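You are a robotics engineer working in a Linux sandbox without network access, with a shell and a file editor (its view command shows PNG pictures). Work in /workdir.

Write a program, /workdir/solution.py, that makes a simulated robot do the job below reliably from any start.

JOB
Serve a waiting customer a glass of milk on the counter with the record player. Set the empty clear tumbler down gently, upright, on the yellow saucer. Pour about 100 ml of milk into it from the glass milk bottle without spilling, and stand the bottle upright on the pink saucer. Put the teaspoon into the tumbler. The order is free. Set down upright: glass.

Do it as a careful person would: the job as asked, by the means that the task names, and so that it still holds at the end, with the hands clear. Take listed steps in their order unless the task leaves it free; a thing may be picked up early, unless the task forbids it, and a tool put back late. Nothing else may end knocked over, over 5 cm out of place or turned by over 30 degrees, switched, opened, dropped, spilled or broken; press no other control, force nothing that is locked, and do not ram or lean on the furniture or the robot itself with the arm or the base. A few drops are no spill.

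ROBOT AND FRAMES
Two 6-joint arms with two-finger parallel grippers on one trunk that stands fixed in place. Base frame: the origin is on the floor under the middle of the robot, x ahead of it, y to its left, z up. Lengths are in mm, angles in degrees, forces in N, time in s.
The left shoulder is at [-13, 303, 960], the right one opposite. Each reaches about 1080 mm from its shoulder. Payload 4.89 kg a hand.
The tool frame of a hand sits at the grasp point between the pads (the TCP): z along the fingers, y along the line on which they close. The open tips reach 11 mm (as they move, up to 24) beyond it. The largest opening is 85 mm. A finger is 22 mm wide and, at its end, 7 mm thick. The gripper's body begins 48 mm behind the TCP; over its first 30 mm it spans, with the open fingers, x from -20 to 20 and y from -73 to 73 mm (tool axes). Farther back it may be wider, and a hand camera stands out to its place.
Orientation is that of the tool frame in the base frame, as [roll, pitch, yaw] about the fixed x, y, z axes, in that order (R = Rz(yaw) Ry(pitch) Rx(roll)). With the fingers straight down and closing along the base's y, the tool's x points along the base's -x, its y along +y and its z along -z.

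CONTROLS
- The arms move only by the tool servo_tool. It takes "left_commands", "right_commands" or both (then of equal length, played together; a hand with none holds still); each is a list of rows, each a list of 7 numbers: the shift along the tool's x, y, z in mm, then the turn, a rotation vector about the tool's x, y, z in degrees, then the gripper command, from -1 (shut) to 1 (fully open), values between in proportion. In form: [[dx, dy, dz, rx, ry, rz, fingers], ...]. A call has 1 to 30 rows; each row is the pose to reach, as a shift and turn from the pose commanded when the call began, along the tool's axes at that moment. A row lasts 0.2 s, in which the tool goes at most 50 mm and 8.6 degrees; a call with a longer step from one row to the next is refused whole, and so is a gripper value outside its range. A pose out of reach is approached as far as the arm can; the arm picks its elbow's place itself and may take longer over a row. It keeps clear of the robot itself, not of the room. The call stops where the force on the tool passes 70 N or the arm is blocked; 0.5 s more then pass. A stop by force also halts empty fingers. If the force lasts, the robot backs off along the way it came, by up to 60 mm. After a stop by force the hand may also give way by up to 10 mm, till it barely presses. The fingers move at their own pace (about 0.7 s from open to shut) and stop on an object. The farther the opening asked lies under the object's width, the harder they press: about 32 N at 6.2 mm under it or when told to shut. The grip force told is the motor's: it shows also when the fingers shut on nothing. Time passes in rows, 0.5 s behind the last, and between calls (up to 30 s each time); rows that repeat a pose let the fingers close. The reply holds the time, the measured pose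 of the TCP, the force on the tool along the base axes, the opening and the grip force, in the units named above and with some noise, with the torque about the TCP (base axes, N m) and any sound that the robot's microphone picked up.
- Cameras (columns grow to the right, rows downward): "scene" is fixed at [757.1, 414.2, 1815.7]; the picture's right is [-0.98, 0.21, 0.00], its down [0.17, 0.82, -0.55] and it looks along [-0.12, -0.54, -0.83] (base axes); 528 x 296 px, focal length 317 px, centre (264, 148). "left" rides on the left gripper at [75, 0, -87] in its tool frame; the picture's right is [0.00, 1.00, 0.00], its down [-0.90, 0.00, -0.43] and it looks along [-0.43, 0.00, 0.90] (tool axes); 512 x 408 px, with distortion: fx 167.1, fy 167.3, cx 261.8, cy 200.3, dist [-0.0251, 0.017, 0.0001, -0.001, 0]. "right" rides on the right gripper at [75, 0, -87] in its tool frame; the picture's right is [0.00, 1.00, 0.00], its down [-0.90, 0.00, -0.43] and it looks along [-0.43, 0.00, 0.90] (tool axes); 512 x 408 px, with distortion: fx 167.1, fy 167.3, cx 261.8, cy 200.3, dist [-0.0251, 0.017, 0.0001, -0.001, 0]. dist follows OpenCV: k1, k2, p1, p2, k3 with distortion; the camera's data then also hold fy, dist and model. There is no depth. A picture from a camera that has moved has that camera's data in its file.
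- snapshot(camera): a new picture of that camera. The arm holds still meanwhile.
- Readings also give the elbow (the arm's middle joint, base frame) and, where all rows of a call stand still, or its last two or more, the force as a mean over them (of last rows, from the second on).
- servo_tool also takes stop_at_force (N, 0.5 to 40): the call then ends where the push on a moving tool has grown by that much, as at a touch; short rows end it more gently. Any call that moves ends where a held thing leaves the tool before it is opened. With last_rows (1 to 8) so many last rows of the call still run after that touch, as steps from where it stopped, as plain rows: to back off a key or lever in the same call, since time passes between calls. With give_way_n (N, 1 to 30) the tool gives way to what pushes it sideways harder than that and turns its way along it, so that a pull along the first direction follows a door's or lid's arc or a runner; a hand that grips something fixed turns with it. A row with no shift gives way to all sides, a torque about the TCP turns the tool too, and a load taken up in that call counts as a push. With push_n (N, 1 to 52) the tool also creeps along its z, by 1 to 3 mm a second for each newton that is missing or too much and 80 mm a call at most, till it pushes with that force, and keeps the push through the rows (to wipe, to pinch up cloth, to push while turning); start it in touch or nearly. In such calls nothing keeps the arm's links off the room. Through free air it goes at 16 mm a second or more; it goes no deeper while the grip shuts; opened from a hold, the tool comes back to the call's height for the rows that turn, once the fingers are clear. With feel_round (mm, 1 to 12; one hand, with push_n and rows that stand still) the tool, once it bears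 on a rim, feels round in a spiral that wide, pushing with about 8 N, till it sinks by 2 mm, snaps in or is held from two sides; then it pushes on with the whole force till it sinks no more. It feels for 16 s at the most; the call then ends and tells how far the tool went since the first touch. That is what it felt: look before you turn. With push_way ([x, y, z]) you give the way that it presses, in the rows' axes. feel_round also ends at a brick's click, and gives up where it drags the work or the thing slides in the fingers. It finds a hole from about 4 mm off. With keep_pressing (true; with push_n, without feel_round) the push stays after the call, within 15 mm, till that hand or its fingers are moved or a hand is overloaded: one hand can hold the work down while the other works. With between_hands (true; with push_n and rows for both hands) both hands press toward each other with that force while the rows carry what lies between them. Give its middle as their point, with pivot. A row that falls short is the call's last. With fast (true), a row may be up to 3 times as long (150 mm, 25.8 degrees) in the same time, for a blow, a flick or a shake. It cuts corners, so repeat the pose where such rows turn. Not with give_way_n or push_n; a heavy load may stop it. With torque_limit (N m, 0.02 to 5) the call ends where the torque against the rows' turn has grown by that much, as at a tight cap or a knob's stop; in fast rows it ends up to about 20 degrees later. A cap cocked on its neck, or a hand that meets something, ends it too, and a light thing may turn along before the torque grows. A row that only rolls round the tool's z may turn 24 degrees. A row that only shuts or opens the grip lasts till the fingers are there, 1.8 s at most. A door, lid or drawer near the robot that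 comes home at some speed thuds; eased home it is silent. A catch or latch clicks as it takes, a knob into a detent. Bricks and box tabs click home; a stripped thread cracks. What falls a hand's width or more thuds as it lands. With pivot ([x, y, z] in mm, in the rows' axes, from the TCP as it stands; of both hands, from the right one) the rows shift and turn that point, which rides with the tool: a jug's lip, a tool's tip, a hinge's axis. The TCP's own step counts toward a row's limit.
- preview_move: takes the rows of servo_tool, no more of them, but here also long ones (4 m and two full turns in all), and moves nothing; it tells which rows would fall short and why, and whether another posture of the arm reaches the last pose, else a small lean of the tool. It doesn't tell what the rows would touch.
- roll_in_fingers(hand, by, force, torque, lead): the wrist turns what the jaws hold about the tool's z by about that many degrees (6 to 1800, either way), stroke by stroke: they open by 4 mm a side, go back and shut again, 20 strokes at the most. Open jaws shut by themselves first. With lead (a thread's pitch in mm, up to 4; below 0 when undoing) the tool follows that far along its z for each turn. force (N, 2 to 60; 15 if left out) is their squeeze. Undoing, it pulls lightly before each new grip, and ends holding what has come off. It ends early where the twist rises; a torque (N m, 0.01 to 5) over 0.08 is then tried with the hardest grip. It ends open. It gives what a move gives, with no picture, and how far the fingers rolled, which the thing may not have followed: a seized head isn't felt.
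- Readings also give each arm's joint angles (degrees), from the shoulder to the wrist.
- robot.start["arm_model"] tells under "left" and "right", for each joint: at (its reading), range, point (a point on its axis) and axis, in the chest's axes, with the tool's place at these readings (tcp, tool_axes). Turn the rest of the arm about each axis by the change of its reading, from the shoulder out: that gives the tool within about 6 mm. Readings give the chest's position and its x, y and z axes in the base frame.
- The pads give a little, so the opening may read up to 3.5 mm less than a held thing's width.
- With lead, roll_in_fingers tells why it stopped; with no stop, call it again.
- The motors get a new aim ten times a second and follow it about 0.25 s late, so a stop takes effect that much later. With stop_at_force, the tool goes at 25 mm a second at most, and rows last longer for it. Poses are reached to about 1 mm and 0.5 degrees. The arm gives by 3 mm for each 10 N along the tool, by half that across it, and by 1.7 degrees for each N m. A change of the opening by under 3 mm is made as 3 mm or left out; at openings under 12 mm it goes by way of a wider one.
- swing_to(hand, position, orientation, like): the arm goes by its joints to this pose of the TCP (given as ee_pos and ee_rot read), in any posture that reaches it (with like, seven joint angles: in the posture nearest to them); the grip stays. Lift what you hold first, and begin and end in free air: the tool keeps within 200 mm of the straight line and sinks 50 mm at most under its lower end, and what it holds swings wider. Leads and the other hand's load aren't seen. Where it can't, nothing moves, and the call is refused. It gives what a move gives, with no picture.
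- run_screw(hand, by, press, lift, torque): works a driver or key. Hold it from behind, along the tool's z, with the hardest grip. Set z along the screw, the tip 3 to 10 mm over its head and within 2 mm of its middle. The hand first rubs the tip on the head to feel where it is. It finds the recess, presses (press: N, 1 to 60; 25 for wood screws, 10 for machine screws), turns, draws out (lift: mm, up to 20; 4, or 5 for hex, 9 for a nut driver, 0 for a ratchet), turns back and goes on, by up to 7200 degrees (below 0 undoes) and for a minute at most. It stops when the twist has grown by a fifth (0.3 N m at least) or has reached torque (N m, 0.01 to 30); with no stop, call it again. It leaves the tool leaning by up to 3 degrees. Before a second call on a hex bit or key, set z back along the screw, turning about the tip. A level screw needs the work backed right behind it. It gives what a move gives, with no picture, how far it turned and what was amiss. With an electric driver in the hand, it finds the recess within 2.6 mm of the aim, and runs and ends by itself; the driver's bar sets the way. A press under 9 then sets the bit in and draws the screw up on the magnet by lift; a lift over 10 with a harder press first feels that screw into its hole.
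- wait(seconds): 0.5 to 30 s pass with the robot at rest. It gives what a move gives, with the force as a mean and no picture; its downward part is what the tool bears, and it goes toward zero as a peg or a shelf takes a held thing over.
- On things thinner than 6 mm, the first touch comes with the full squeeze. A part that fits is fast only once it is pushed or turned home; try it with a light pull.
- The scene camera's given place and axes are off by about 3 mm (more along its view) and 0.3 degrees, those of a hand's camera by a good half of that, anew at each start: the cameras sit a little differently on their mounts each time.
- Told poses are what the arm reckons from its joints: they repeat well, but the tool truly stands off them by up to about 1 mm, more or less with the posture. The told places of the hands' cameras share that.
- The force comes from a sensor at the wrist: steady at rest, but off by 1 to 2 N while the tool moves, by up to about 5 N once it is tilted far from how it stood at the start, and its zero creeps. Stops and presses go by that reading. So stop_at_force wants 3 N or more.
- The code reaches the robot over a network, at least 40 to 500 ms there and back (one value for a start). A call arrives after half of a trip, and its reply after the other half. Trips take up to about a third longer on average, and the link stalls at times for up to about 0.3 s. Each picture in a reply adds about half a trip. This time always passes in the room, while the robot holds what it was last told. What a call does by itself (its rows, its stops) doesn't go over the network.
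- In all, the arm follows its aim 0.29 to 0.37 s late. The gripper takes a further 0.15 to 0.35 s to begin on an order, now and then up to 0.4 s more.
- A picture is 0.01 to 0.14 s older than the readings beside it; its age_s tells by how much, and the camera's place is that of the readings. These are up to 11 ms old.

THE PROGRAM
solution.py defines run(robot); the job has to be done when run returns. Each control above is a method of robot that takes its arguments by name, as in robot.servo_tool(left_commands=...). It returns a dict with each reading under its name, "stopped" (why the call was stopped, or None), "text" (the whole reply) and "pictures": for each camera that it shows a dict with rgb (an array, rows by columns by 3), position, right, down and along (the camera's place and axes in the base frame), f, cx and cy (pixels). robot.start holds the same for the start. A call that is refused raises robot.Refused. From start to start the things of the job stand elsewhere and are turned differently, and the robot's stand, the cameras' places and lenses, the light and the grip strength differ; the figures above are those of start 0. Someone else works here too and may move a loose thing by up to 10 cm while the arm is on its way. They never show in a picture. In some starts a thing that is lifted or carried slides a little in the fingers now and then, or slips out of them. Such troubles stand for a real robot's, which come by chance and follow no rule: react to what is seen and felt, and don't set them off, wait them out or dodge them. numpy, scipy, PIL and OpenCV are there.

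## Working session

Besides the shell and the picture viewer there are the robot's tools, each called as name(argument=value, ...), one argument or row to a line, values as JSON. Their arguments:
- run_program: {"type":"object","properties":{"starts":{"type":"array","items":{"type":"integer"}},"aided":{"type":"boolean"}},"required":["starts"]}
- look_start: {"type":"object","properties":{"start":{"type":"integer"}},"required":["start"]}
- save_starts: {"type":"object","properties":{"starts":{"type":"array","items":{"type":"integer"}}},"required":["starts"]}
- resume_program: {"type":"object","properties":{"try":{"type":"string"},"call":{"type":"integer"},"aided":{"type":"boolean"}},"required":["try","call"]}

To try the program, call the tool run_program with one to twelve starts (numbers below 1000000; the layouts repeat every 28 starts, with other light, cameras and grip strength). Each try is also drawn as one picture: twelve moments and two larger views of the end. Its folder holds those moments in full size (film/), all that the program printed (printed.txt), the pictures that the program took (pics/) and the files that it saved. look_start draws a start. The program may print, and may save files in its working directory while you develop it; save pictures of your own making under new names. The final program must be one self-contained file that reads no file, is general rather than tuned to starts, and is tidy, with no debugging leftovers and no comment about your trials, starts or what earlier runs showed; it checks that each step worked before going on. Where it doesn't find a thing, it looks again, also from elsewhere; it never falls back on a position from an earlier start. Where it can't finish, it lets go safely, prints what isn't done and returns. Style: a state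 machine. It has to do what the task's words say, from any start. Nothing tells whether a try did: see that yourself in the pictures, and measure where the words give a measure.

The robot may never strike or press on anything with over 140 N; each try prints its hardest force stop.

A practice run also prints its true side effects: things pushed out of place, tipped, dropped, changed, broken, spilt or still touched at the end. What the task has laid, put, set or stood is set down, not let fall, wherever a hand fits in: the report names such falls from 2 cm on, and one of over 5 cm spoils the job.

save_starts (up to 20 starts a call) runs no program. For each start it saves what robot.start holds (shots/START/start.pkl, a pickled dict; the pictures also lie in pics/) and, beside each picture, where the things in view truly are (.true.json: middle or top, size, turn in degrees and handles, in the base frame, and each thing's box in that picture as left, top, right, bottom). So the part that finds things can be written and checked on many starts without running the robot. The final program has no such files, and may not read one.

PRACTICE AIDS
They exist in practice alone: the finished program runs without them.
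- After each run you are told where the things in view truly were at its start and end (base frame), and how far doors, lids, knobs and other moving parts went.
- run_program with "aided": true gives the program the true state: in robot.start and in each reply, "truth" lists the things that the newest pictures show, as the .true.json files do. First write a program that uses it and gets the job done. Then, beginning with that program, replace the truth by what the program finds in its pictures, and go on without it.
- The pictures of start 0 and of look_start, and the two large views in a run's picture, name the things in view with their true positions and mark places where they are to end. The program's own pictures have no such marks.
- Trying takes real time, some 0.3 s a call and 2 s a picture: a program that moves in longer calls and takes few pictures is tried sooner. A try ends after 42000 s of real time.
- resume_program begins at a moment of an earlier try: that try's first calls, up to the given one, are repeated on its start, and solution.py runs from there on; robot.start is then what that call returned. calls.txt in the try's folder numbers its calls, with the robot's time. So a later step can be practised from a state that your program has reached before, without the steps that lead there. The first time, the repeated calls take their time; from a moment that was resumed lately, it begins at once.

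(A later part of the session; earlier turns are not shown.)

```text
[113 84 145s]   level milk 103.0 -> 102.4 full 345.6979103579081 kept 237.0
[113 84 145s] PLACE_BOTTLE
    score held bottle 0.95  
[118 88 152s]   load bottle slide [0.7 0.2 0.4] w 78.4 err [-1.  -0.8 -0.5]
    score pink saucer 0.52 0.62 
[118 88 152s]   again off 5.8 pink saucer [651. 108. 900.] err [-1.7 -1.3]
  INHAND 122 164.4 bottle [-3.  -1.1  4.1] 0.9 85.1 ['set_opening', 'put_down', 'put_on', 'place_bottle', 'state']
    score pink saucer 1.05 0.62 
[127 96 166s]   again off 1.0 pink saucer [651. 107. 900.] err [-2.1 -1.5]
    score bottle 1.32 0.62 
[127 96 166s]   again off 1.7 bottle [652. 107. 907.] err [-0.3 -1.8]
[127 96 166s] TAKE_SPOON
    score spoon 1.31  
[135 103 184s]   again off 1.4 spoon [ 618. -439.  906.] err [ 2.6 -2.5]
  INHAND 140 194.4 spoon [47.5 -0.3 16.3] 0 9.3 ['take', 'take_spoon', 'state']
    score held spoon 0.7  
[144 111 200s]   load spoon slide [-0.9  0.   6.2] w 9.3 err [-2.5  0.8 -3.4]
[144 111 200s] PLACE_SPOON
    score held spoon 0.78  
[147 113 204s]   load spoon slide [1.9 0.  1.3] w 9.3 err [-1.2  0.8 -1. ]
    score glass 1.2 0.62 
[147 113 204s]   again off 2.7 glass [670. -95. 905.] err [-1.3 -0.1]
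  INHAND 150 216.2 spoon [53.6 -1.6 20. ] 0 29.4 ['set_opening', 'place_spoon', 'state']
[151 117 218s] CHECK_SPOON
    score spoon in glass 0.42  
[153 118 218s] FINISH
Served, with 102 ml of milk.

start 24: the program ran to its end; ended at 215 s after 118 calls; force stops 0; side effects: none; picture: runs/014_start24/film.png
truly, at the start (base frame, mm): glass middle [730.0, -227.0, 945.0], turned 62.0 degrees; saucer middle [640.0, -92.0, 907.0], turned -174.0 degrees; milk bottle middle [957.0, -135.0, 987.0], turned -21.0 degrees; saucer middle [625.0, 99.0, 907.0], turned -89.0 degrees; teaspoon middle [633.0, -370.0, 907.0], turned -80.0 degrees
truly, at the end (base frame, mm): glass middle [641.0, -91.0, 950.0], turned 76.0 degrees; saucer middle [640.0, -92.0, 907.0], turned -174.0 degrees; milk bottle middle [625.0, 99.0, 994.0], turned 7.0 degrees; saucer middle [625.0, 99.0, 907.0], turned -89.0 degrees; teaspoon middle [653.0, -86.0, 972.0], turned -159.0 degrees; wine tap middle [885.0, 20.0, 1242.0], turned to 0.0 degrees (shut 0.0, open 55.0)
truly, parts that move: record player power switch turns from 0 (shut) to 50 (open) degrees: -0 at the start, -0 to -0 on the way, -0 at the end; record platter turns from 0 (shut) to 360 (open) degrees: -0 at the start, -0 to -0 on the way, -0 at the end; record speed dial turns from 0 (shut) to 90 (open) degrees: 0 at the start, 0 to 0 on the way, 0 at the end; wine tap turns from 0 (shut) to 55 (open) degrees: 0 at the start, 0 to 0 on the way, 0 at the end; ribbon print button slides from 0 (shut) to 3 (open) mm: -0 at the start, -0 to -0 on the way, -0 at the end; ribbon printer power switch turns from 0 (shut) to 50 (open) degrees: -0 at the start, -0 to -0 on the way, -0 at the end; tag pad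 button slides from 0 (shut) to 3 (open) mm: -0 at the start, -0 to -0 on the way, -0 at the end; wrapping fifth column first drawer slides from 0 (shut) to 408 (open) mm: 0 at the start, 0 to 0 on the way, 0 at the end
eld bottle 1.17  
[84 63 106s]   load bottle slide [ 3.8 -0.2  3.2] w 77.7 err [ 0.  -0.1  0.4]
      gauge reckoned 56 total 246 best 249 0.47
    score held bottle 1.2  
[87 65 108s]   load bottle slide [ 3.3 -2.2  1. ] w 77.7 err [ 1.  -0.3 -1.7]
      gauge reckoned 66 total 246 best 246 0.59
    score held bottle 1.12  
[90 67 110s]   load bottle slide [ 3.3 -0.4  1.3] w 77.7 err [ 0.4 -1.   0.6]
      gauge reckoned 76 total 245 best 245 0.71
    score held bottle 1.14  
[93 69 113s]   load bottle slide [ 3.5 -1.6  2.5] w 77.7 err [ 0.1 -0.8 -0.5]
      gauge reckoned 84 total 243 best 243 0.71
    score held bottle 1.21  
[96 71 115s]   load bottle slide [ 3.3 -1.9  1.5] w 77.7 err [ 1.  -0.1 -0.9]
      gauge reckoned 94 total 243 best 243 0.76
    score held bottle 1.1  
[99 73 117s]   load bottle slide [ 3.6 -1.1  2.2] w 77.7 err [ 0.2 -0.9 -0.8]
      gauge reckoned 103 total 246 best 246 0.73
    score held bottle 1.1  
[102 75 119s]   load bottle slide [ 2.9 -1.6  1.4] w 77.7 err [ 0.3 -0.7 -1.7]
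    score held bottle 1.33  
[109 81 136s]   load bottle slide [3.5 0.2 1.8] w 77.7 err [0.2 0.  0.7]
    score milk in glass 0.56  
[109 81 136s]   level milk 103.1 -> 105.1 full 246.29595530291857 kept 142.9
[109 81 136s] PLACE_BOTTLE
    score held bottle 1.24  
[114 85 144s]   load bottle slide [3.5 0.2 1.5] w 77.7 err [-0.1  0.1  0.9]
    score pink saucer 0.95 0.62 
[114 85 144s]   again off 1.8 pink saucer [626.  99. 900.] err [1.4 0.3]
    score pink saucer 1.49 0.62 
[123 93 157s]   again off 2.1 pink saucer [626.  99. 900.] err [ 1.  -0.4]
    score bottle 1.42 0.62 
[123 93 157s]   again off 5.1 bottle [628.  98. 907.] err [ 2.6 -1.3]
[123 93 157s] TAKE_SPOON
    score spoon 1.17  
[131 100 175s]   again off 1.4 spoon [ 632. -370.  906.] err [-0.8 -0.3]
  INHAND 136 185.6 spoon [43.9 -0.1 17.1] 0 9.2 ['take', 'take_spoon', 'state']
    score held spoon 0.71  
[140 108 192s]   load spoon slide [0.2 0.  1.8] w 9.2 err [ 1.1 -0.4  0.1]
[140 108 192s] PLACE_SPOON
    score held spoon 0.78  
[143 110 196s]   load spoon slide [-1.7  0.   0.9] w 9.2 err [-0.8  0.   0. ]
    score glass 1.07 0.62 
[143 110 196s]   again off 3.4 glass [640. -91. 905.] err [-0.5 -0.3]
  INHAND 145 206.4 spoon [42.7 -0.2 12.6] 0 8.9 ['feel_toward', 'place_spoon', 'state']
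  INHAND 146 207.7 spoon [50.1  0.6 19.3] 0 29.6 ['set_opening', 'place_spoon', 'state']
[147 114 210s] CHECK_SPOON
    score spoon in glass 0.56  
[149 115 210s] FINISH
Served, with 105 ml of milk.

start 0: the program ran to its end; ended at 215 s after 117 calls; force stops 0; side effects: none; picture: runs/014_start0/film.png
truly, at the start (base frame, mm): glass middle [1003.0, -235.0, 945.0], turned -122.0 degrees; saucer middle [632.0, -45.0, 907.0], turned -163.0 degrees; milk bottle middle [776.0, -144.0, 987.0], turned -19.0 degrees; saucer middle [686.0, 123.0, 907.0], turned -108.0 degrees; teaspoon middle [612.0, -281.0, 907.0], turned 109.0 degrees
truly, at the end (base frame, mm): glass middle [633.0, -46.0, 950.0], turned -100.0 degrees; saucer middle [632.0, -45.0, 907.0], turned -163.0 degrees; milk bottle middle [685.0, 123.0, 994.0], turned -13.0 degrees; saucer middle [686.0, 123.0, 907.0], turned -108.0 degrees; teaspoon middle [645.0, -40.0, 972.0], turned -155.0 degrees; wine tap middle [885.0, 70.0, 1242.0], turned to 0.0 degrees (shut 0.0, open 55.0)
truly, parts that move: record player power switch turns from 0 (shut) to 50 (open) degrees: -0 at the start, -0 to -0 on the way, -0 at the end; record platter turns from 0 (shut) to 360 (open) degrees: -0 at the start, -0 to -0 on the way, -0 at the end; record speed dial turns from 0 (shut) to 90 (open) degrees: 0 at the start, 0 to 0 on the way, 0 at the end; wine tap turns from 0 (shut) to 55 (open) degrees: 0 at the start, 0 to 0 on the way, 0 at the end; ribbon print button slides from 0 (shut) to 3 (open) mm: -0 at the start, -0 to -0 on the way, -0 at the end; ribbon printer power switch turns from 0 (shut) to 50 (open) degrees: -0 at the start, -0 to -0 on the way, -0 at the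 end; tag pad button slides from 0 (shut) to 3 (open) mm: -0 at the start, -0 to -0 on the way, -0 at the end; wrapping fifth column first drawer slides from 0 (shut) to 408 (open) mm: 0 at the start, 0 to 0 on the way, 0 at the end
 46 total 251 best 286 0.28
    score held bottle 1.59  
[85 64 110s]   load bottle slide [-1.4 -0.8  0.4] w 79.2 err [0.6 0.3 0.1]
      gauge reckoned 56 total 251 best 257 0.45
    score held bottle 1.44  
[88 66 112s]   load bottle slide [ 0.  -0.2  1. ] w 79.2 err [-0.1  0.5  0.2]
      gauge reckoned 73 total 257 best 257 0.58
    score held bottle 1.47  
[91 68 114s]   load bottle slide [-0.8 -1.1  0.4] w 79.2 err [ 0.2 -0.4 -0.6]
      gauge reckoned 80 total 253 best 253 0.75
    score held bottle 1.4  
[94 70 116s]   load bottle slide [-0.1 -0.2  0.9] w 79.2 err [-0.3  0.2  1.1]
      gauge reckoned 92 total 255 best 255 0.73
    score held bottle 1.41  
[97 72 118s]   load bottle slide [-1.  -0.6  0.5] w 79.2 err [0.4 0.2 0.4]
      gauge reckoned 103 total 258 best 258 0.91
    score held bottle 1.34  
[100 74 120s]   load bottle slide [-0.3 -0.6  0.4] w 79.2 err [ 0.2 -0.2 -0.3]
    score held bottle 1.53  
[107 80 138s]   load bottle slide [-0.8 -0.4 -0.1] w 79.2 err [0.8 0.8 0. ]
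    score milk in glass 0.52  
[107 80 138s]   level milk 103.1 -> 108.2 full 250.71381997202923 kept 154.9
[107 80 138s] PLACE_BOTTLE
    score held bottle 1.41  
[112 84 146s]   load bottle slide [-1.   0.  -0.5] w 79.2 err [ 0.6 -0.5  0.9]
    score pink saucer 0.81 0.62 
[112 84 146s]   again off 3.3 pink saucer [684. 121. 900.] err [-1.6 -2. ]
  INHAND 116 156.8 bottle [-1.6 -2.1  3.9] 0.9 85.2 ['set_opening', 'put_down', 'put_on', 'place_bottle', 'state']
    score pink saucer 1.31 0.62 
[121 92 159s]   again off 1.6 pink saucer [684. 122. 900.] err [-1.9 -1.4]
    score bottle 1.24 0.62 
[121 92 159s]   again off 2.4 bottle [685. 121. 907.] err [ 0.3 -2. ]
[121 92 159s] TAKE_SPOON
    score spoon 1.29  
[129 99 177s]   again off 3.2 spoon [ 612. -283.  906.] err [-0.2 -1.9]
  INHAND 134 187.2 spoon [45.8  0.3 17.1] 0 9.2 ['take', 'take_spoon', 'state']
    score held spoon 0.74  
[138 107 193s]   load spoon slide [1.6 0.  1. ] w 9.2 err [-0.4  0.3 -0. ]
[138 107 193s] PLACE_SPOON
    score held spoon 0.78  
[141 109 197s]   load spoon slide [ 0.8 -0.1  1.2] w 9.2 err [-0.9 -0.2 -0.1]
    score glass 1.13 0.62 
[141 109 197s]   again off 1.9 glass [632. -46. 905.] err [-1. -0.]
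  INHAND 143 206.7 spoon [44.6 -0.2 13.4] 0 8.8 ['feel_toward', 'place_spoon', 'state']
  INHAND 144 208.2 spoon [51.8  0.4 19.9] 0 30.0 ['set_opening', 'place_spoon', 'state']
[145 113 210s] CHECK_SPOON
    score spoon in glass 0.53  
[147 114 210s] FINISH
Served, with 108 ml of milk.

start 1: the program ran to its end; ended at 462 s after 211 calls; force stops 0; side effects: none; picture: runs/014_start1/film.png
truly, at the start (base frame, mm): glass middle [969.0, -247.0, 945.0], turned 11.0 degrees; saucer middle [757.0, -69.0, 907.0], turned 24.0 degrees; milk bottle middle [1084.0, -249.0, 987.0], turned 19.0 degrees; saucer middle [660.0, 142.0, 907.0], turned 118.0 degrees; teaspoon middle [672.0, -195.0, 907.0], turned 8.0 degrees; record player power switch middle [723.0, -365.0, 975.0], turned to -0.0 degrees (shut 0.0, open 50.0); silk scarf middle [578.0, -764.0, 1204.0], its own corners [[504.0, -786.0, 1122.0], [644.0, -785.0, 1120.0], [652.0, -747.0, 1057.0], [512.0, -748.0, 1055.0]], 15% lying open
truly, at the end (base frame, mm): glass middle [754.0, -68.0, 950.0], turned 22.0 degrees; saucer middle [757.0, -69.0, 907.0], turned 24.0 degrees; milk bottle middle [660.0, 142.0, 994.0], turned 54.0 degrees; saucer middle [660.0, 142.0, 907.0], turned 118.0 degrees; teaspoon middle [767.0, -60.0, 974.0], turned -175.0 degrees; wine tap middle [885.0, 70.0, 1242.0], turned to 0.0 degrees (shut 0.0, open 55.0)
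truly, parts that move: record player power switch turns from 0 (shut) to 50 (open) degrees: -0 at the start, -0 to -0 on the way, -0 at the end; record platter turns from 0 (shut) to 360 (open) degrees: -0 at the start, -0 to -0 on the way, -0 at the end; record speed dial turns from 0 (shut) to 90 (open) degrees: 0 at the start, 0 to 0 on the way, 0 at the end; wine tap turns from 0 (shut) to 55 (open) degrees: 0 at the start, 0 to 0 on the way, 0 at the end; ribbon print button slides from 0 (shut) to 3 (open) mm: -0 at the start, -0 to -0 on the way, -0 at the end; wrapping fifth column first drawer slides from 0 (shut) to 408 (open) mm: 0 at the start, 0 to 0 on the way, 0 at the end; tone arm turns from 0 (shut) to 41 (open) degrees: 0 at the start, 0 to 0 on the way, 0 at the end; ribbon printer power switch turns from 0 (shut) to 50 (open) degrees: -0 at the start, -0 to -0 on the way, -0 at the end
e 1.31  
[192 147 308s]   load bottle slide [ 0.4  1.4 -1.6] w 78.5 err [ 0.1 -0.9  1.8]
    score pink saucer 0.94 0.62 
[192 147 308s]   again off 2.5 pink saucer [660. 143. 900.] err [0.2 0.9]
    score pink saucer 1.3 0.62 
[201 155 323s]   again off 1.5 pink saucer [660. 142. 900.] err [-0.2  0.4]
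    score bottle 1.01 0.62 
[201 155 323s]   again off 3.2 bottle [661. 142. 907.] err [1.4 0.3]
[201 155 323s] TAKE_SPOON
    score spoon 1.26  
[209 162 346s]   again off 4.9 spoon [ 675. -194.  906.] err [3.3 1.3]
    score spoon 1.25  
[212 164 348s]   again off 3.2 spoon [ 672. -195.  906.] err [0.3 0.3]
  MOVED 214 352.0 spoon [ 672. -195.  907.] [ 762. -163.  907.] 0 [628.3, -202.0, 947.9] ['take', 'take_spoon', 'state']
  MOVED 215 355.8 spoon [ 762. -163.  907.] [ 766. -162.  907.] 0 [628.7, -202.0, 923.6] ['feel_toward', 'take', 'take_spoon', 'state']
take_spoon: the spoon isn't in the hand
[216 168 358s] RECOVER
[221 173 371s] SURVEY
    score yellow saucer 1.34  
    score pink saucer 1.21  
    score bottle 0.89  
    score fallen glass 0.94  REJECTED
    score glass 2.62  
    score spoon 0.94  
[237 184 382s]   counter [558.2  70.4   0. ] 0.47 yellow saucer [757. -67. 900.] err [0.3 1.7] | pink saucer [658. 143. 900.] err [-1.9  0.7] | glass [757. -67. 905.] err [0.8 1.2] | bottle [662. 145. 907.] err [2.3 2.7] | spoon [ 768. -160.  906.] err [2.1 2.1]
[237 184 382s] TAKE_SPOON
    score spoon 1.14  
[243 189 412s]   again off 3.2 spoon [ 765. -161.  906.] err [-0.9  1. ]
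  MOVED 247 422.1 spoon [ 766. -162.  907.] [ 764. -156.  910.] 9 [722.1, -168.2, 924.7] ['set_opening', 'take', 'take_spoon', 'state']
  INHAND 248 424.0 spoon [43.8  2.5 18.1] 0 3.1 ['take', 'take_spoon', 'state']
    score held spoon 0.59  
[252 197 433s]   load spoon slide [ 0.8 -0.1  4.2] w 2.9 err [ 1.9 -1.7 -3.3]
[252 197 433s] PLACE_SPOON
    score held spoon 0.63  
[255 199 437s]   load spoon slide [ 2.   0.1 -7.1] w 2.9 err [-1.  -1.1  5.8]
    score glass 1.18 0.62 
[255 199 437s]   again off 2.0 glass [756. -67. 905.] err [0.3 0.7]
    score held spoon 0.65  
[258 201 440s]   load spoon slide [ 0.6  0.  -6.2] w 2.9 err [-1.7 -1.3  5. ]
    score glass 0.98 0.62 
[258 201 440s]   again off 3.0 glass [757. -66. 905.] err [0.5 1.8]
  INHAND 261 452.7 spoon [44.4  1.4 26.4] 0 30.0 ['set_opening', 'place_spoon', 'state']
[262 205 455s] CHECK_SPOON
    score spoon in glass 0.19  REJECTED
    score spoon in glass 0.36  
[267 208 457s] FINISH
Served, with 102 ml of milk.

start 2: the program ran to its end; ended at 302 s after 149 calls; force stops 0; side effects: none; picture: runs/014_start2/film.png
truly, at the start (base frame, mm): glass middle [896.0, -142.0, 945.0], turned 31.0 degrees; saucer middle [693.0, -89.0, 907.0], turned -105.0 degrees; milk bottle middle [1020.0, -88.0, 987.0], turned -105.0 degrees; saucer middle [710.0, 129.0, 907.0], turned -171.0 degrees; teaspoon middle [670.0, -274.0, 907.0], turned 72.0 degrees
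truly, at the end (base frame, mm): glass middle [692.0, -87.0, 950.0], turned 41.0 degrees; saucer middle [693.0, -89.0, 907.0], turned -105.0 degrees; milk bottle middle [709.0, 129.0, 994.0], turned -79.0 degrees; saucer middle [710.0, 129.0, 907.0], turned -171.0 degrees; teaspoon middle [706.0, -82.0, 973.0], turned -156.0 degrees; record player power switch middle [773.0, -365.0, 975.0], turned to -0.0 degrees (shut 0.0, open 50.0); wine tap middle [935.0, 70.0, 1242.0], turned to 0.0 degrees (shut 0.0, open 55.0)
truly, parts that move: record player power switch turns from 0 (shut) to 50 (open) degrees: -0 at the start, -0 to -0 on the way, -0 at the end; record platter turns from 0 (shut) to 360 (open) degrees: -0 at the start, -0 to -0 on the way, -0 at the end; record speed dial turns from 0 (shut) to 90 (open) degrees: 0 at the start, 0 to 0 on the way, 0 at the end; wine tap turns from 0 (shut) to 55 (open) degrees: 0 at the start, 0 to 0 on the way, 0 at the end; ribbon print button slides from 0 (shut) to 3 (open) mm: -0 at the start, -0 to -0 on the way, -0 at the end; tone arm turns from 0 (shut) to 41 (open) degrees: 0 at the start, 0 to 0 on the way, 0 at the end; ribbon printer power switch turns from 0 (shut) to 50 (open) degrees: -0 at the start, -0 to -0 on the way, -0 at the end; tag pad button slides from 0 (shut) to 3 (open) mm: -0 at the start, -0 to -0 on the way, -0 at the end
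ttle slide [ 2.  -1.   0.2] w 79.2 err [0.7 0.  0.1]
      gauge reckoned 81 total 305 best 276 0.49
    score held bottle 1.31  
[127 96 189s]   load bottle slide [ 2.1 -1.2 -0.6] w 79.2 err [-0.3  0.1 -0.5]
      gauge reckoned 63 total 276 best 276 0.61
    score held bottle 1.19  
[130 98 191s]   load bottle slide [ 1.9 -1.2 -0.2] w 79.2 err [0.4 0.4 0.1]
      gauge reckoned 74 total 276 best 276 0.72
    score held bottle 1.24  
[133 100 194s]   load bottle slide [ 2.1 -1.5 -0.5] w 79.2 err [ 0.1  0.5 -0. ]
      gauge reckoned 84 total 276 best 276 0.93
    score held bottle 1.24  
[136 102 196s]   load bottle slide [ 1.9 -1.  -0.2] w 79.2 err [-0.1  0.4  0.3]
      gauge reckoned 95 total 276 best 276 0.97
    score held bottle 1.17  
[139 104 198s]   load bottle slide [ 2.1 -1.5  0. ] w 79.2 err [ 0.4 -0.2  0.1]
      gauge reckoned 100 total 276 best 276 0.96
    score held bottle 1.29  
[142 106 201s]   load bottle slide [ 2.2 -0.9 -0.1] w 79.2 err [-0.4  0.1  0.1]
    score held bottle 1.43  
[149 112 218s]   load bottle slide [ 1.9 -0.1  0. ] w 79.2 err [0.8 0.2 0.7]
    score milk in glass 0.56  
[149 112 218s]   level milk 100.1 -> 102.5 full 304.83266216863467 kept 175.9
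[149 112 218s] PLACE_BOTTLE
    score held bottle 1.31  
[154 116 227s]   load bottle slide [4.9 0.4 1.8] w 78.9 err [-0.2  0.5  3.1]
    score pink saucer 0.91 0.62 
[154 116 227s]   again off 5.8 pink saucer [709. 131. 900.] err [-0.7  1.5]
  INHAND 156 235.8 bottle [-4.4 -0.2  3. ] 1.7 78.9 ['feel_toward', 'lower_until_touch', 'put_down', 'put_on']
    score pink saucer 1.12 0.62 
[163 124 241s]   again off 2.0 pink saucer [709. 130. 900.] err [-0.5  0.8]
    score bottle 1.26 0.62 
[163 124 241s]   again off 2.8 bottle [709. 129. 907.] err [-0.1  0.5]
[163 124 241s] TAKE_SPOON
    score spoon 1.3  
[171 131 260s]   again off 2.5 spoon [ 671. -277.  906.] err [ 0.6 -3.4]
  INHAND 176 271.1 spoon [47.8 -0.2 17.1] 0 9.2 ['take', 'take_spoon', 'state']
    score held spoon 0.75  
[180 139 278s]   load spoon slide [0.2 0.  2.3] w 8.3 err [-1.3  0.4 -0.8]
[180 139 278s] PLACE_SPOON
    score held spoon 0.98  
[183 141 282s]   load spoon slide [-0.4 -0.1  0.9] w 8.3 err [-1.6  0.  -0.2]
    score glass 1.45 0.62 
[183 141 282s]   again off 1.4 glass [692. -88. 905.] err [-0.4 -0.8]
  INHAND 185 292.8 spoon [48.   1.7 21.1] 0 0.0 ['feel_toward', 'place_spoon', 'state']
[187 145 296s] CHECK_SPOON
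    score spoon in glass 0.32  
[189 146 296s] FINISH
Served, with 102 ml of milk.

start 3: the program ran to its end; ended at 300 s after 144 calls; force stops 0; side effects: none; picture: runs/014_start3/film.png
truly, at the start (base frame, mm): glass middle [945.0, -298.0, 945.0], turned 4.0 degrees; saucer middle [644.0, -83.0, 907.0], turned 157.0 degrees; milk bottle middle [1091.0, -190.0, 988.0], turned 144.0 degrees; saucer middle [629.0, 86.0, 907.0], turned -108.0 degrees; teaspoon middle [749.0, -292.0, 907.0], turned -91.0 degrees; record player power switch middle [723.0, -415.0, 975.0], turned to -0.0 degrees (shut 0.0, open 50.0)
truly, at the end (base frame, mm): glass middle [645.0, -85.0, 950.0], turned 19.0 degrees; saucer middle [644.0, -83.0, 907.0], turned 157.0 degrees; milk bottle middle [630.0, 86.0, 994.0], turned 172.0 degrees; saucer middle [630.0, 86.0, 907.0], turned -109.0 degrees; teaspoon middle [658.0, -80.0, 972.0], turned -161.0 degrees; wine tap middle [885.0, 20.0, 1242.0], turned to 0.0 degrees (shut 0.0, open 55.0)
truly, parts that move: record player power switch turns from 0 (shut) to 50 (open) degrees: -0 at the start, -0 to -0 on the way, -0 at the end; record platter turns from 0 (shut) to 360 (open) degrees: -0 at the start, -0 to -0 on the way, -0 at the end; record speed dial turns from 0 (shut) to 90 (open) degrees: 0 at the start, 0 to 0 on the way, 0 at the end; wine tap turns from 0 (shut) to 55 (open) degrees: 0 at the start, 0 to 0 on the way, 0 at the end; ribbon print button slides from 0 (shut) to 3 (open) mm: -0 at the start, -0 to -0 on the way, -0 at the end; ribbon printer power switch turns from 0 (shut) to 50 (open) degrees: -0 at the start, -0 to -0 on the way, -0 at the end; tag pad button slides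 from 0 (shut) to 3 (open) mm: -0 at the start, -0 to -0 on the way, -0 at the end; wrapping fifth column first drawer slides from 0 (shut) to 408 (open) mm: 0 at the start, 0 to 0 on the way, 0 at the end
6 total 262 best 274 0.29
    score held bottle 1.33  
[116 89 178s]   load bottle slide [-0.4 -1.   0.9] w 79.6 err [-0.3  0.3 -1.5]
      gauge reckoned 57 total 262 best 274 0.37
    score held bottle 1.39  
[119 91 180s]   load bottle slide [ 0.1 -1.1  0.9] w 79.6 err [-0.6  0.6 -1.4]
      gauge reckoned 78 total 272 best 272 0.58
    score held bottle 1.38  
[122 93 183s]   load bottle slide [-0.3 -0.6  1. ] w 79.2 err [-0.3 -0.1 -1. ]
      gauge reckoned 81 total 264 best 264 0.62
    score held bottle 1.21  
[125 95 186s]   load bottle slide [-0.1 -1.1  1. ] w 79.2 err [-0.5  0.2 -1. ]
      gauge reckoned 90 total 263 best 263 0.84
    score held bottle 1.37  
[128 97 189s]   load bottle slide [-0.8 -1.5  0.4] w 79.2 err [-0.  -0.3 -1.5]
      gauge reckoned 100 total 263 best 263 0.95
    score held bottle 1.39  
[131 99 192s]   load bottle slide [-1.4 -0.5 -0.5] w 79.2 err [ 0.3  0.1 -0.8]
    score held bottle 1.48  
[138 105 210s]   load bottle slide [0.  0.4 0.5] w 79.2 err [-0.4  0.4  0.6]
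    score milk in glass 0.56  
[138 105 210s]   level milk 100.0 -> 99.8 full 261.75848164480584 kept 163.0
[138 105 210s] PLACE_BOTTLE
    score held bottle 1.31  
[143 109 218s]   load bottle slide [-0.7 -0.4  0.6] w 79.2 err [0.5 0.2 0. ]
    score pink saucer 0.93 0.62 
[143 109 218s]   again off 1.2 pink saucer [628.  85. 900.] err [-1.5 -0.5]
    score pink saucer 1.47 0.62 
[152 117 233s]   again off 0.7 pink saucer [628.  85. 900.] err [-1.7 -0.7]
    score bottle 1.3 0.62 
[152 117 233s]   again off 3.7 bottle [630.  85. 907.] err [-0.3 -1.3]
[152 117 233s] TAKE_SPOON
    score spoon 1.52  
[160 124 254s]   again off 6.8 spoon [ 750. -295.  906.] err [ 0.7 -2.7]
    score spoon 1.47  
[163 126 256s]   again off 1.4 spoon [ 751. -294.  906.] err [ 1.7 -1.7]
  INHAND 168 267.2 spoon [42.2  1.2 17.1] 0 8.8 ['take', 'take_spoon', 'state']
    score held spoon 1.02  
[172 134 274s]   load spoon slide [-3.  -0.1  1.4] w 8.8 err [-0.7 -1.1 -0.4]
[172 134 274s] PLACE_SPOON
    score held spoon 0.84  
[175 136 278s]   load spoon slide [-3.  -0.1  1.1] w 8.8 err [-0.5 -0.6 -0.7]
    score glass 1.22 0.62 
[175 136 278s]   again off 1.2 glass [645. -85. 905.] err [-0.   0.1]
  INHAND 177 289.7 spoon [41.8  0.3 13.2] 0 8.8 ['feel_toward', 'place_spoon', 'state']
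  INHAND 178 291.3 spoon [46.6  0.3 18.4] 0 30.4 ['set_opening', 'place_spoon', 'state']
[179 140 294s] CHECK_SPOON
    score spoon in glass 0.52  
[181 141 294s] FINISH
Served, with 100 ml of milk.

start 4: the program ran to its end; ended at 371 s after 196 calls; force stops 0; side effects: none; picture: runs/014_start4/film.png
truly, at the start (base frame, mm): glass middle [883.0, -137.0, 945.0], turned 98.0 degrees; saucer middle [694.0, -143.0, 907.0], turned 17.0 degrees; milk bottle middle [1070.0, -128.0, 987.0], turned -14.0 degrees; saucer middle [706.0, 111.0, 907.0], turned -88.0 degrees; teaspoon middle [646.0, -424.0, 907.0], turned 78.0 degrees; record player power switch middle [773.0, -365.0, 975.0], turned to -0.0 degrees (shut 0.0, open 50.0)
truly, at the end (base frame, mm): glass middle [698.0, -136.0, 952.0], turned 102.0 degrees; saucer middle [694.0, -144.0, 907.0], turned 17.0 degrees; milk bottle middle [706.0, 111.0, 994.0], turned 2.0 degrees; saucer middle [706.0, 111.0, 907.0], turned -88.0 degrees; teaspoon middle [710.0, -132.0, 974.0], turned -167.0 degrees; record player power switch middle [773.0, -365.0, 975.0], turned to -0.0 degrees (shut 0.0, open 50.0); wine tap middle [935.0, 70.0, 1242.0], turned to 0.0 degrees (shut 0.0, open 55.0)
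truly, parts that move: record player power switch turns from 0 (shut) to 50 (open) degrees: -0 at the start, -0 to -0 on the way, -0 at the end; record platter turns from 0 (shut) to 360 (open) degrees: -0 at the start, -0 to -0 on the way, -0 at the end; record speed dial turns from 0 (shut) to 90 (open) degrees: 0 at the start, 0 to 0 on the way, 0 at the end; wine tap turns from 0 (shut) to 55 (open) degrees: 0 at the start, 0 to 0 on the way, 0 at the end; ribbon print button slides from 0 (shut) to 3 (open) mm: -0 at the start, -0 to -0 on the way, -0 at the end; tone arm turns from 0 (shut) to 41 (open) degrees: 0 at the start, 0 to 0 on the way, 0 at the end; ribbon printer power switch turns from 0 (shut) to 50 (open) degrees: -0 at the start, -0 to -0 on the way, -0 at the end; tag pad button slides from 0 (shut) to 3 (open) mm: -0 at the start, -0 to -0 on the way, -0 at the end
. 907.] err [-0.8 -2.9]
[163 124 219s] TAKE_SPOON
take_spoon: it found no way there; nothing moved
[164 125 223s] RECOVER
[166 127 225s] SURVEY
    score yellow saucer 0.96  
    score pink saucer 1.34  
    score bottle 1.49  
    score fallen glass 0.93  REJECTED
    score glass 1.69  
    score spoon 1.06  
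[184 140 240s]   counter [610.6  68.4   0. ] 0.0 yellow saucer [1148. -405.  900.] err [ 454.4 -261.6] | pink saucer [706. 108. 900.] err [-0.1 -2.9] | spoon [ 647. -428.  906.] err [ 0.6 -3.6] | glass [ 695. -150.  900.] err [ 0.4 -3.7] | bottle [707. 109. 907.] err [ 1.3 -2.1]
[184 140 240s] TAKE_GLASS
    score glass 1.08 0.62 
[188 143 260s]   again off 9.1 glass [ 703. -145.  900.] err [8.4 0.8]
    score glass 1.15 0.62 
[191 145 262s]   again off 3.0 glass [ 706. -146.  900.] err [11.2 -0.1]
  INHAND 195 271.5 glass [22.   0.7  8.7] -0.0 71.1 ['take', 'take_glass', 'state']
    score held glass 0.37  REJECTED
[197 150 272s]   load glass slide [45.  0.  0.] w 71.1 err [23.8 -0.7 46.3]
take_glass: the glass has slid in the fingers
[197 150 272s] RECOVER
    score held glass 0.4  REJECTED
[200 152 274s]   load glass slide [45.  0.  0.] w 71.1 err [24.  -1.7 46.2]
  INHAND 205 288.9 glass [23.6 -0.8  9.4] 2.8 85.3 ['set_opening', 'put_down', 'put_back', 'recover', 'state']
[209 161 295s] SURVEY
    score yellow saucer 1.06  
    score pink saucer 1.29  
    score bottle 1.32  
    score fallen glass 0.88  REJECTED
    score glass 2.05  
    score spoon 1.07  
[225 172 304s]   counter [610.6  68.4   0. ] 0.0 yellow saucer [ 695. -144.  900.] err [ 1.1 -0.4] | pink saucer [707. 108. 900.] err [ 0.9 -2.9] | spoon [ 647. -428.  906.] err [ 0.6 -3.6] | bottle [707. 110. 907.] err [ 1.1 -1.2] | glass [ 699. -137.  906.] err [ 0.4 -1.1]
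[225 172 304s] TAKE_SPOON
    score spoon 1.18  
[231 177 332s]   again off 1.4 spoon [ 646. -429.  906.] err [-0.4 -4.6]
  INHAND 236 341.8 spoon [48.8  0.3 16.4] 0 9.2 ['take', 'take_spoon', 'state']
    score held spoon 0.69  
[240 185 348s]   load spoon slide [1.8 0.  2. ] w 9.2 err [-1.6 -0.4  0. ]
[240 185 348s] PLACE_SPOON
    score held spoon 0.94  
[243 187 352s]   load spoon slide [1.1 0.  2.2] w 9.2 err [-1.5 -1.3 -0.7]
    score glass 1.39 0.62 
[243 187 352s]   again off 7.7 glass [ 702. -135.  906.] err [2.7 0.9]
  INHAND 245 362.5 spoon [47.2  0.9 10.8] 0 8.8 ['feel_toward', 'place_spoon', 'state']
[247 191 366s] CHECK_SPOON
    score spoon in glass 0.53  
[249 192 366s] FINISH
Served, with 104 ml of milk.

start 14: the program ran to its end; ended at 383 s after 193 calls; force stops 0; side effects: none; picture: runs/014_start14/film.png
truly, at the start (base frame, mm): glass middle [935.0, -111.0, 945.0], turned 88.0 degrees; saucer middle [640.0, -49.0, 907.0], turned -29.0 degrees; milk bottle middle [828.0, -79.0, 987.0], turned 171.0 degrees; saucer middle [630.0, 145.0, 907.0], turned 26.0 degrees; teaspoon middle [681.0, -266.0, 907.0], turned 168.0 degrees
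truly, at the end (base frame, mm): glass middle [641.0, -50.0, 950.0], turned 101.0 degrees; saucer middle [640.0, -49.0, 907.0], turned -29.0 degrees; milk bottle middle [630.0, 145.0, 994.0], turned -134.0 degrees; saucer middle [630.0, 145.0, 907.0], turned 26.0 degrees; teaspoon middle [653.0, -43.0, 972.0], turned -159.0 degrees; record player power switch middle [723.0, -365.0, 975.0], turned to -0.0 degrees (shut 0.0, open 50.0); wine tap middle [885.0, 70.0, 1242.0], turned to 0.0 degrees (shut 0.0, open 55.0)
truly, parts that move: record player power switch turns from 0 (shut) to 50 (open) degrees: -0 at the start, -0 to -0 on the way, -0 at the end; record platter turns from 0 (shut) to 360 (open) degrees: -0 at the start, -0 to -0 on the way, -0 at the end; record speed dial turns from 0 (shut) to 90 (open) degrees: 0 at the start, 0 to 0 on the way, 0 at the end; wine tap turns from 0 (shut) to 55 (open) degrees: 0 at the start, 0 to 0 on the way, 0 at the end; ribbon print button slides from 0 (shut) to 3 (open) mm: -0 at the start, -0 to -0 on the way, -0 at the end; ribbon printer power switch turns from 0 (shut) to 50 (open) degrees: -0 at the start, -0 to -0 on the way, -0 at the end; tag pad button slides from 0 (shut) to 3 (open) mm: -0 at the start, -0 to -0 on the way, -0 at the end; tone arm turns from 0 (shut) to 41 (open) degrees: 0 at the start, 0 to 0 on the way, 0 at the end
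el', 'carry_over', 'put_back', 'recover']
    score held bottle 0.78  
[167 127 240s]   load bottle slide [ 3.9 -2.5  1.3] w 77.4 err [0.2 0.1 7.7]
  MOVED 172 254.3 bottle [ 736. -134.  990.] [ 732. -140.  987.] 0 [691.4, -183.3, 1013.4] ['put_down', 'put_back', 'recover', 'state']
[175 135 259s] SURVEY
    score yellow saucer 1.12  
    score pink saucer 1.72  
    score bottle 2.09  
    score fallen glass 0.9  REJECTED
    score glass 2.08  
    score spoon 0.68  
[193 148 276s]   counter [561.5  72.4   0. ] -0.19 yellow saucer [642. -47. 900.] err [1.6 1.6] | pink saucer [632. 145. 900.] err [1.7 0.4] | spoon [ 690. -264.  906.] err [9.4 2. ] | glass [643. -49. 905.] err [1.5 1.2] | bottle [ 734. -140.  900.] err [ 2.2 -0. ]
[193 148 276s] TAKE_BOTTLE
    score bottle 1.06 0.62 
[197 151 300s]   again off 2.3 bottle [ 732. -139.  900.] err [-0.   0.5]
    score milk in bottle 0.47  
  INHAND 201 309.8 bottle [74.3 -0.2 39.9] -0.2 53.8 ['take', 'take_bottle', 'state']
[203 156 310s]   load bottle slide [0. 0. 0.] w 53.8 err [-0.1  0.2  0.2]
[203 156 310s] PLACE_BOTTLE
[208 160 318s]   load bottle slide [0. 0. 0.] w 53.8 err [0.2 0.2 0.2]
    score pink saucer 0.95 0.62 
[208 160 318s]   again off 3.1 pink saucer [633. 146. 900.] err [2.8 1.2]
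  INHAND 212 329.5 bottle [76.9  0.3 37.8] 1.6 74.2 ['set_opening', 'put_down', 'put_on', 'place_bottle', 'state']
    score pink saucer 1.16 0.62 
[217 168 332s]   again off 5.0 pink saucer [631. 146. 900.] err [0.9 0.5]
    score bottle 1.27 0.62 
[217 168 332s]   again off 1.3 bottle [633. 146. 907.] err [3.3 1. ]
[217 168 332s] TAKE_SPOON
    score spoon 1.33  
[223 173 342s]   again off 7.6 spoon [ 683. -267.  906.] err [ 2.4 -1. ]
    score spoon 1.31  
[226 175 344s]   again off 1.4 spoon [ 684. -266.  906.] err [ 3.4 -0. ]
  INHAND 231 354.6 spoon [47.7  0.1 17.4] 0 9.3 ['take', 'take_spoon', 'state']
    score held spoon 0.8  
[235 183 359s]   load spoon slide [-0.2  0.   3.3] w 9.3 err [-2.3  0.4 -1.5]
[235 183 359s] PLACE_SPOON
    score held spoon 0.71  
[238 185 363s]   load spoon slide [1.4 0.  1.5] w 9.3 err [-1.4 -0.3  0.1]
    score glass 1.17 0.62 
[238 185 363s]   again off 1.5 glass [642. -49. 905.] err [0.9 1.1]
  INHAND 240 373.7 spoon [46.6  0.4 10.8] 0 9.0 ['feel_toward', 'place_spoon', 'state']
  INHAND 241 375.4 spoon [47.4  1.3 17.2] 0 30.1 ['set_opening', 'place_spoon', 'state']
[242 189 378s] CHECK_SPOON
    score spoon in glass 0.53  
[244 190 378s] FINISH
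Served, with 94 ml of milk.

start 18: the program ran to its end; ended at 230 s after 120 calls; force stops 0; side effects: none; picture: runs/014_start18/film.png
truly, at the start (base frame, mm): glass middle [1039.0, -231.0, 945.0], turned -174.0 degrees; saucer middle [754.0, -91.0, 907.0], turned 94.0 degrees; milk bottle middle [930.0, -103.0, 987.0], turned -27.0 degrees; saucer middle [647.0, 128.0, 907.0], turned 148.0 degrees; teaspoon middle [835.0, -231.0, 907.0], turned -40.0 degrees; record player power switch middle [723.0, -365.0, 975.0], turned to -0.0 degrees (shut 0.0, open 50.0)
truly, at the end (base frame, mm): glass middle [754.0, -93.0, 950.0], turned -159.0 degrees; saucer middle [754.0, -91.0, 907.0], turned 94.0 degrees; milk bottle middle [649.0, 128.0, 995.0], turned -40.0 degrees; saucer middle [647.0, 128.0, 907.0], turned 148.0 degrees; teaspoon middle [768.0, -89.0, 974.0], turned -145.0 degrees; wine tap middle [885.0, 70.0, 1242.0], turned to 0.0 degrees (shut 0.0, open 55.0)
truly, parts that move: record player power switch turns from 0 (shut) to 50 (open) degrees: -0 at the start, -0 to -0 on the way, -0 at the end; record platter turns from 0 (shut) to 360 (open) degrees: -0 at the start, -0 to -0 on the way, -0 at the end; record speed dial turns from 0 (shut) to 90 (open) degrees: 0 at the start, 0 to 0 on the way, 0 at the end; wine tap turns from 0 (shut) to 55 (open) degrees: 0 at the start, 0 to 0 on the way, 0 at the end; ribbon print button slides from 0 (shut) to 3 (open) mm: -0 at the start, -0 to -0 on the way, -0 at the end; wrapping fifth column first drawer slides from 0 (shut) to 408 (open) mm: 0 at the start, 0 to 0 on the way, 0 at the end; ribbon printer power switch turns from 0 (shut) to 50 (open) degrees: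 -0 at the start, -0 to -0 on the way, -0 at the end; tag pad button slides from 0 (shut) to 3 (open) mm: -0 at the start, -0 to -0 on the way, -0 at the end
-0.7]
      gauge reckoned 69 total 282 best 282 0.73
    score held bottle 1.39  
[90 67 118s]   load bottle slide [ 0.3  0.4 -0.7] w 78.8 err [-0.5 -0.3 -1.3]
      gauge reckoned 75 total 277 best 277 0.83
    score held bottle 1.39  
[93 69 121s]   load bottle slide [ 0.4  1.8 -0.6] w 78.8 err [-0.3 -0.1 -0.3]
      gauge reckoned 85 total 276 best 276 0.86
    score held bottle 1.56  
[96 71 123s]   load bottle slide [ 0.6  1.5 -0.8] w 78.8 err [-0.1 -0.6 -0.1]
      gauge reckoned 95 total 276 best 276 1.04
    score held bottle 1.48  
[99 73 126s]   load bottle slide [-0.2  1.5 -0.6] w 78.8 err [ 0.7 -0.3 -0.1]
      gauge reckoned 101 total 277 best 277 1.02
    score held bottle 1.5  
[102 75 128s]   load bottle slide [ 0.2  1.5 -0.4] w 78.8 err [ 0.3 -0.3 -0. ]
    score held bottle 1.27  
[109 81 145s]   load bottle slide [ 0.3  0.4 -0.8] w 78.8 err [-0.1 -0.1 -1.3]
    score milk in glass 0.48  
[109 81 145s]   level milk 101.1 -> 102.6 full 281.63887265580377 kept 175.9
[109 81 145s] PLACE_BOTTLE
    score held bottle 0.97  
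[114 85 152s]   load bottle slide [-0.1  0.2 -1. ] w 78.8 err [-0.8 -0.6 -1.5]
    score pink saucer 0.9 0.62 
[114 85 152s]   again off 5.2 pink saucer [650. 126. 900.] err [ 3.2 -2.2]
  INHAND 118 163.2 bottle [-12.4  -2.5   4.2] 3.8 85.3 ['set_opening', 'put_down', 'put_on', 'place_bottle', 'state']
    score pink saucer 1.38 0.62 
[123 93 165s]   again off 3.9 pink saucer [649. 126. 900.] err [ 1.7 -1.9]
    score bottle 1.08 0.62 
[123 93 165s]   again off 2.9 bottle [651. 126. 907.] err [ 2.3 -1.9]
[123 93 165s] TAKE_SPOON
    score spoon 1.03  
[131 100 186s]   again off 3.8 spoon [ 837. -234.  906.] err [ 2.  -3.1]
  INHAND 136 196.1 spoon [40.3 -2.9 17.4] 0 2.9 ['take', 'take_spoon', 'state']
    score held spoon 0.75  
[140 108 204s]   load spoon slide [ 11.   -0.1 -17.3] w 2.9 err [ 5.3  2.8 17.7]
[140 108 204s] PLACE_SPOON
    score held spoon 0.59  
[143 110 208s]   load spoon slide [-1.1  0.  -1.7] w 2.9 err [1.5 2.5 3.2]
    score glass 1.34 0.62 
[143 110 208s]   again off 1.7 glass [753. -93. 905.] err [-1.1  0.2]
    score held spoon 0.66  
[146 112 210s]   load spoon slide [-1.2  0.  -1.3] w 2.9 err [1.3 2.3 3.6]
    score glass 1.17 0.62 
[146 112 210s]   again off 1.6 glass [753. -93. 905.] err [-1.  -0.4]
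  INHAND 149 222.3 spoon [41.7  0.7 23.5] 0 29.9 ['set_opening', 'place_spoon', 'state']
[150 116 224s] CHECK_SPOON
    score spoon in glass 0.22  
[152 117 224s] FINISH
Served, with 103 ml of milk.

start 22: the program ran to its end; ended at 356 s after 174 calls; force stops 0; side effects: none; picture: runs/014_start22/film.png
truly, at the start (base frame, mm): glass middle [930.0, -270.0, 945.0], turned 180.0 degrees; saucer middle [775.0, -282.0, 907.0], turned 167.0 degrees; milk bottle middle [721.0, -109.0, 987.0], turned -86.0 degrees; saucer middle [655.0, 74.0, 907.0], turned -26.0 degrees; teaspoon middle [614.0, -405.0, 907.0], turned -66.0 degrees
truly, at the end (base frame, mm): glass middle [774.0, -285.0, 950.0], turned -177.0 degrees; saucer middle [775.0, -283.0, 907.0], turned 167.0 degrees; milk bottle middle [655.0, 74.0, 994.0], turned -73.0 degrees; saucer middle [655.0, 74.0, 907.0], turned -26.0 degrees; teaspoon middle [789.0, -287.0, 974.0], turned -162.0 degrees; record player power switch middle [723.0, -415.0, 975.0], turned to -0.0 degrees (shut 0.0, open 50.0); wine tap middle [885.0, 20.0, 1242.0], turned to 0.0 degrees (shut 0.0, open 55.0); record platter middle [880.0, -560.0, 970.0], turned to -0.0 degrees (shut 0.0, open 360.0); record player middle [875.0, -600.0, 942.0], turned -90.0 degrees
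truly, parts that move: record player power switch turns from 0 (shut) to 50 (open) degrees: -0 at the start, -0 to -0 on the way, -0 at the end; record platter turns from 0 (shut) to 360 (open) degrees: -0 at the start, -0 to -0 on the way, -0 at the end; record speed dial turns from 0 (shut) to 90 (open) degrees: 0 at the start, 0 to 0 on the way, 0 at the end; wine tap turns from 0 (shut) to 55 (open) degrees: 0 at the start, 0 to 0 on the way, 0 at the end; ribbon print button slides from 0 (shut) to 3 (open) mm: -0 at the start, -0 to -0 on the way, -0 at the end; wrapping fifth column first drawer slides from 0 (shut) to 408 (open) mm: 0 at the start, 0 to 0 on the way, 0 at the end; tone arm turns from 0 (shut) to 41 (open) degrees: 0 at the start, 0 to 0 on the way, 0 at the end; ribbon printer power switch turns from 0 (shut) to 50 (open) degrees: -0 at the start, -0 to -0 on the way, -0 at the end
. ]
      gauge reckoned 97 total 314 best 314 0.74
    score held bottle 1.33  
[137 104 196s]   load bottle slide [ 5.2 -1.8  1.8] w 77.6 err [-0.1 -0.3 -0. ]
      gauge reckoned 100 total 314 best 314 0.87
    score held bottle 1.26  
[140 106 198s]   load bottle slide [ 5.2 -2.2  1.8] w 77.6 err [-0.1 -0.4 -0.1]
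    score held bottle 1.02  
[147 112 215s]   load bottle slide [ 5.6 -1.6  1.2] w 77.6 err [ 0.  -0.6  0.1]
    score milk in glass 0.53  
[147 112 215s]   level milk 100.0 -> 102.5 full 309.25052683774527 kept 214.0
[147 112 215s] PLACE_BOTTLE
    score held bottle 0.79  
[152 116 219s]   load bottle slide [ 6.5 -0.2  3.2] w 77.6 err [-0.4  0.   2. ]
    score pink saucer 0.94 0.62 
[152 116 219s]   again off 3.0 pink saucer [655.  74. 900.] err [-0.5 -0.5]
    score pink saucer 1.43 0.62 
[161 124 233s]   again off 1.7 pink saucer [654.  73. 900.] err [-1.1 -0.7]
    score bottle 1.35 0.62 
[161 124 233s]   again off 2.6 bottle [654.  72. 907.] err [-0.6 -1.5]
[161 124 233s] TAKE_SPOON
    score spoon 1.14  
[169 131 253s]   again off 3.2 spoon [ 615. -404.  906.] err [0.5 0.5]
  MOVED 171 256.9 spoon [ 614. -405.  907.] [ 625. -458.  907.] 4 [595.2, -365.3, 947.9] ['take', 'take_spoon', 'state']
take_spoon: the spoon isn't in the hand
[173 135 262s] RECOVER
[178 140 274s] SURVEY
    score yellow saucer 1.61  
    score pink saucer 1.38  
    score bottle 1.36  
    score fallen glass 0.99  REJECTED
    score glass 2.86  
    score spoon 0.96  
[194 151 285s]   counter [560.4  20.6   0. ] -0.12 yellow saucer [ 773. -281.  900.] err [-1.7  1.2] | pink saucer [655.  73. 900.] err [-0. -1.] | glass [ 775. -285.  905.] err [ 0.4 -2. ] | bottle [657.  71. 907.] err [ 2.  -3.4] | spoon [ 627. -463.  906.] err [ 3.4 -5.5]
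[194 151 285s] TAKE_SPOON
    score spoon 1.19  
[200 156 314s]   again off 3.2 spoon [ 626. -460.  906.] err [ 2.4 -2.5]
  INHAND 205 324.6 spoon [41.5  0.5 17.3] 0 8.8 ['take', 'take_spoon', 'state']
    score held spoon 0.65  
[209 164 332s]   load spoon slide [-3.6  0.  -0.4] w 8.8 err [-1.4 -0.3  1.5]
[209 164 332s] PLACE_SPOON
    score held spoon 0.91  
[212 166 337s]   load spoon slide [-4.4 -0.1  1.8] w 8.8 err [-1.3 -0.2 -0. ]
    score glass 1.17 0.62 
[212 166 337s]   again off 1.2 glass [ 776. -285.  905.] err [ 0.6 -2.5]
  INHAND 214 347.1 spoon [40.2 -2.2 14.1] 0 2.8 ['feel_toward', 'place_spoon', 'state']
[216 170 350s] CHECK_SPOON
    score spoon in glass 0.28  
[218 171 350s] FINISH
Served, with 102 ml of milk.
```

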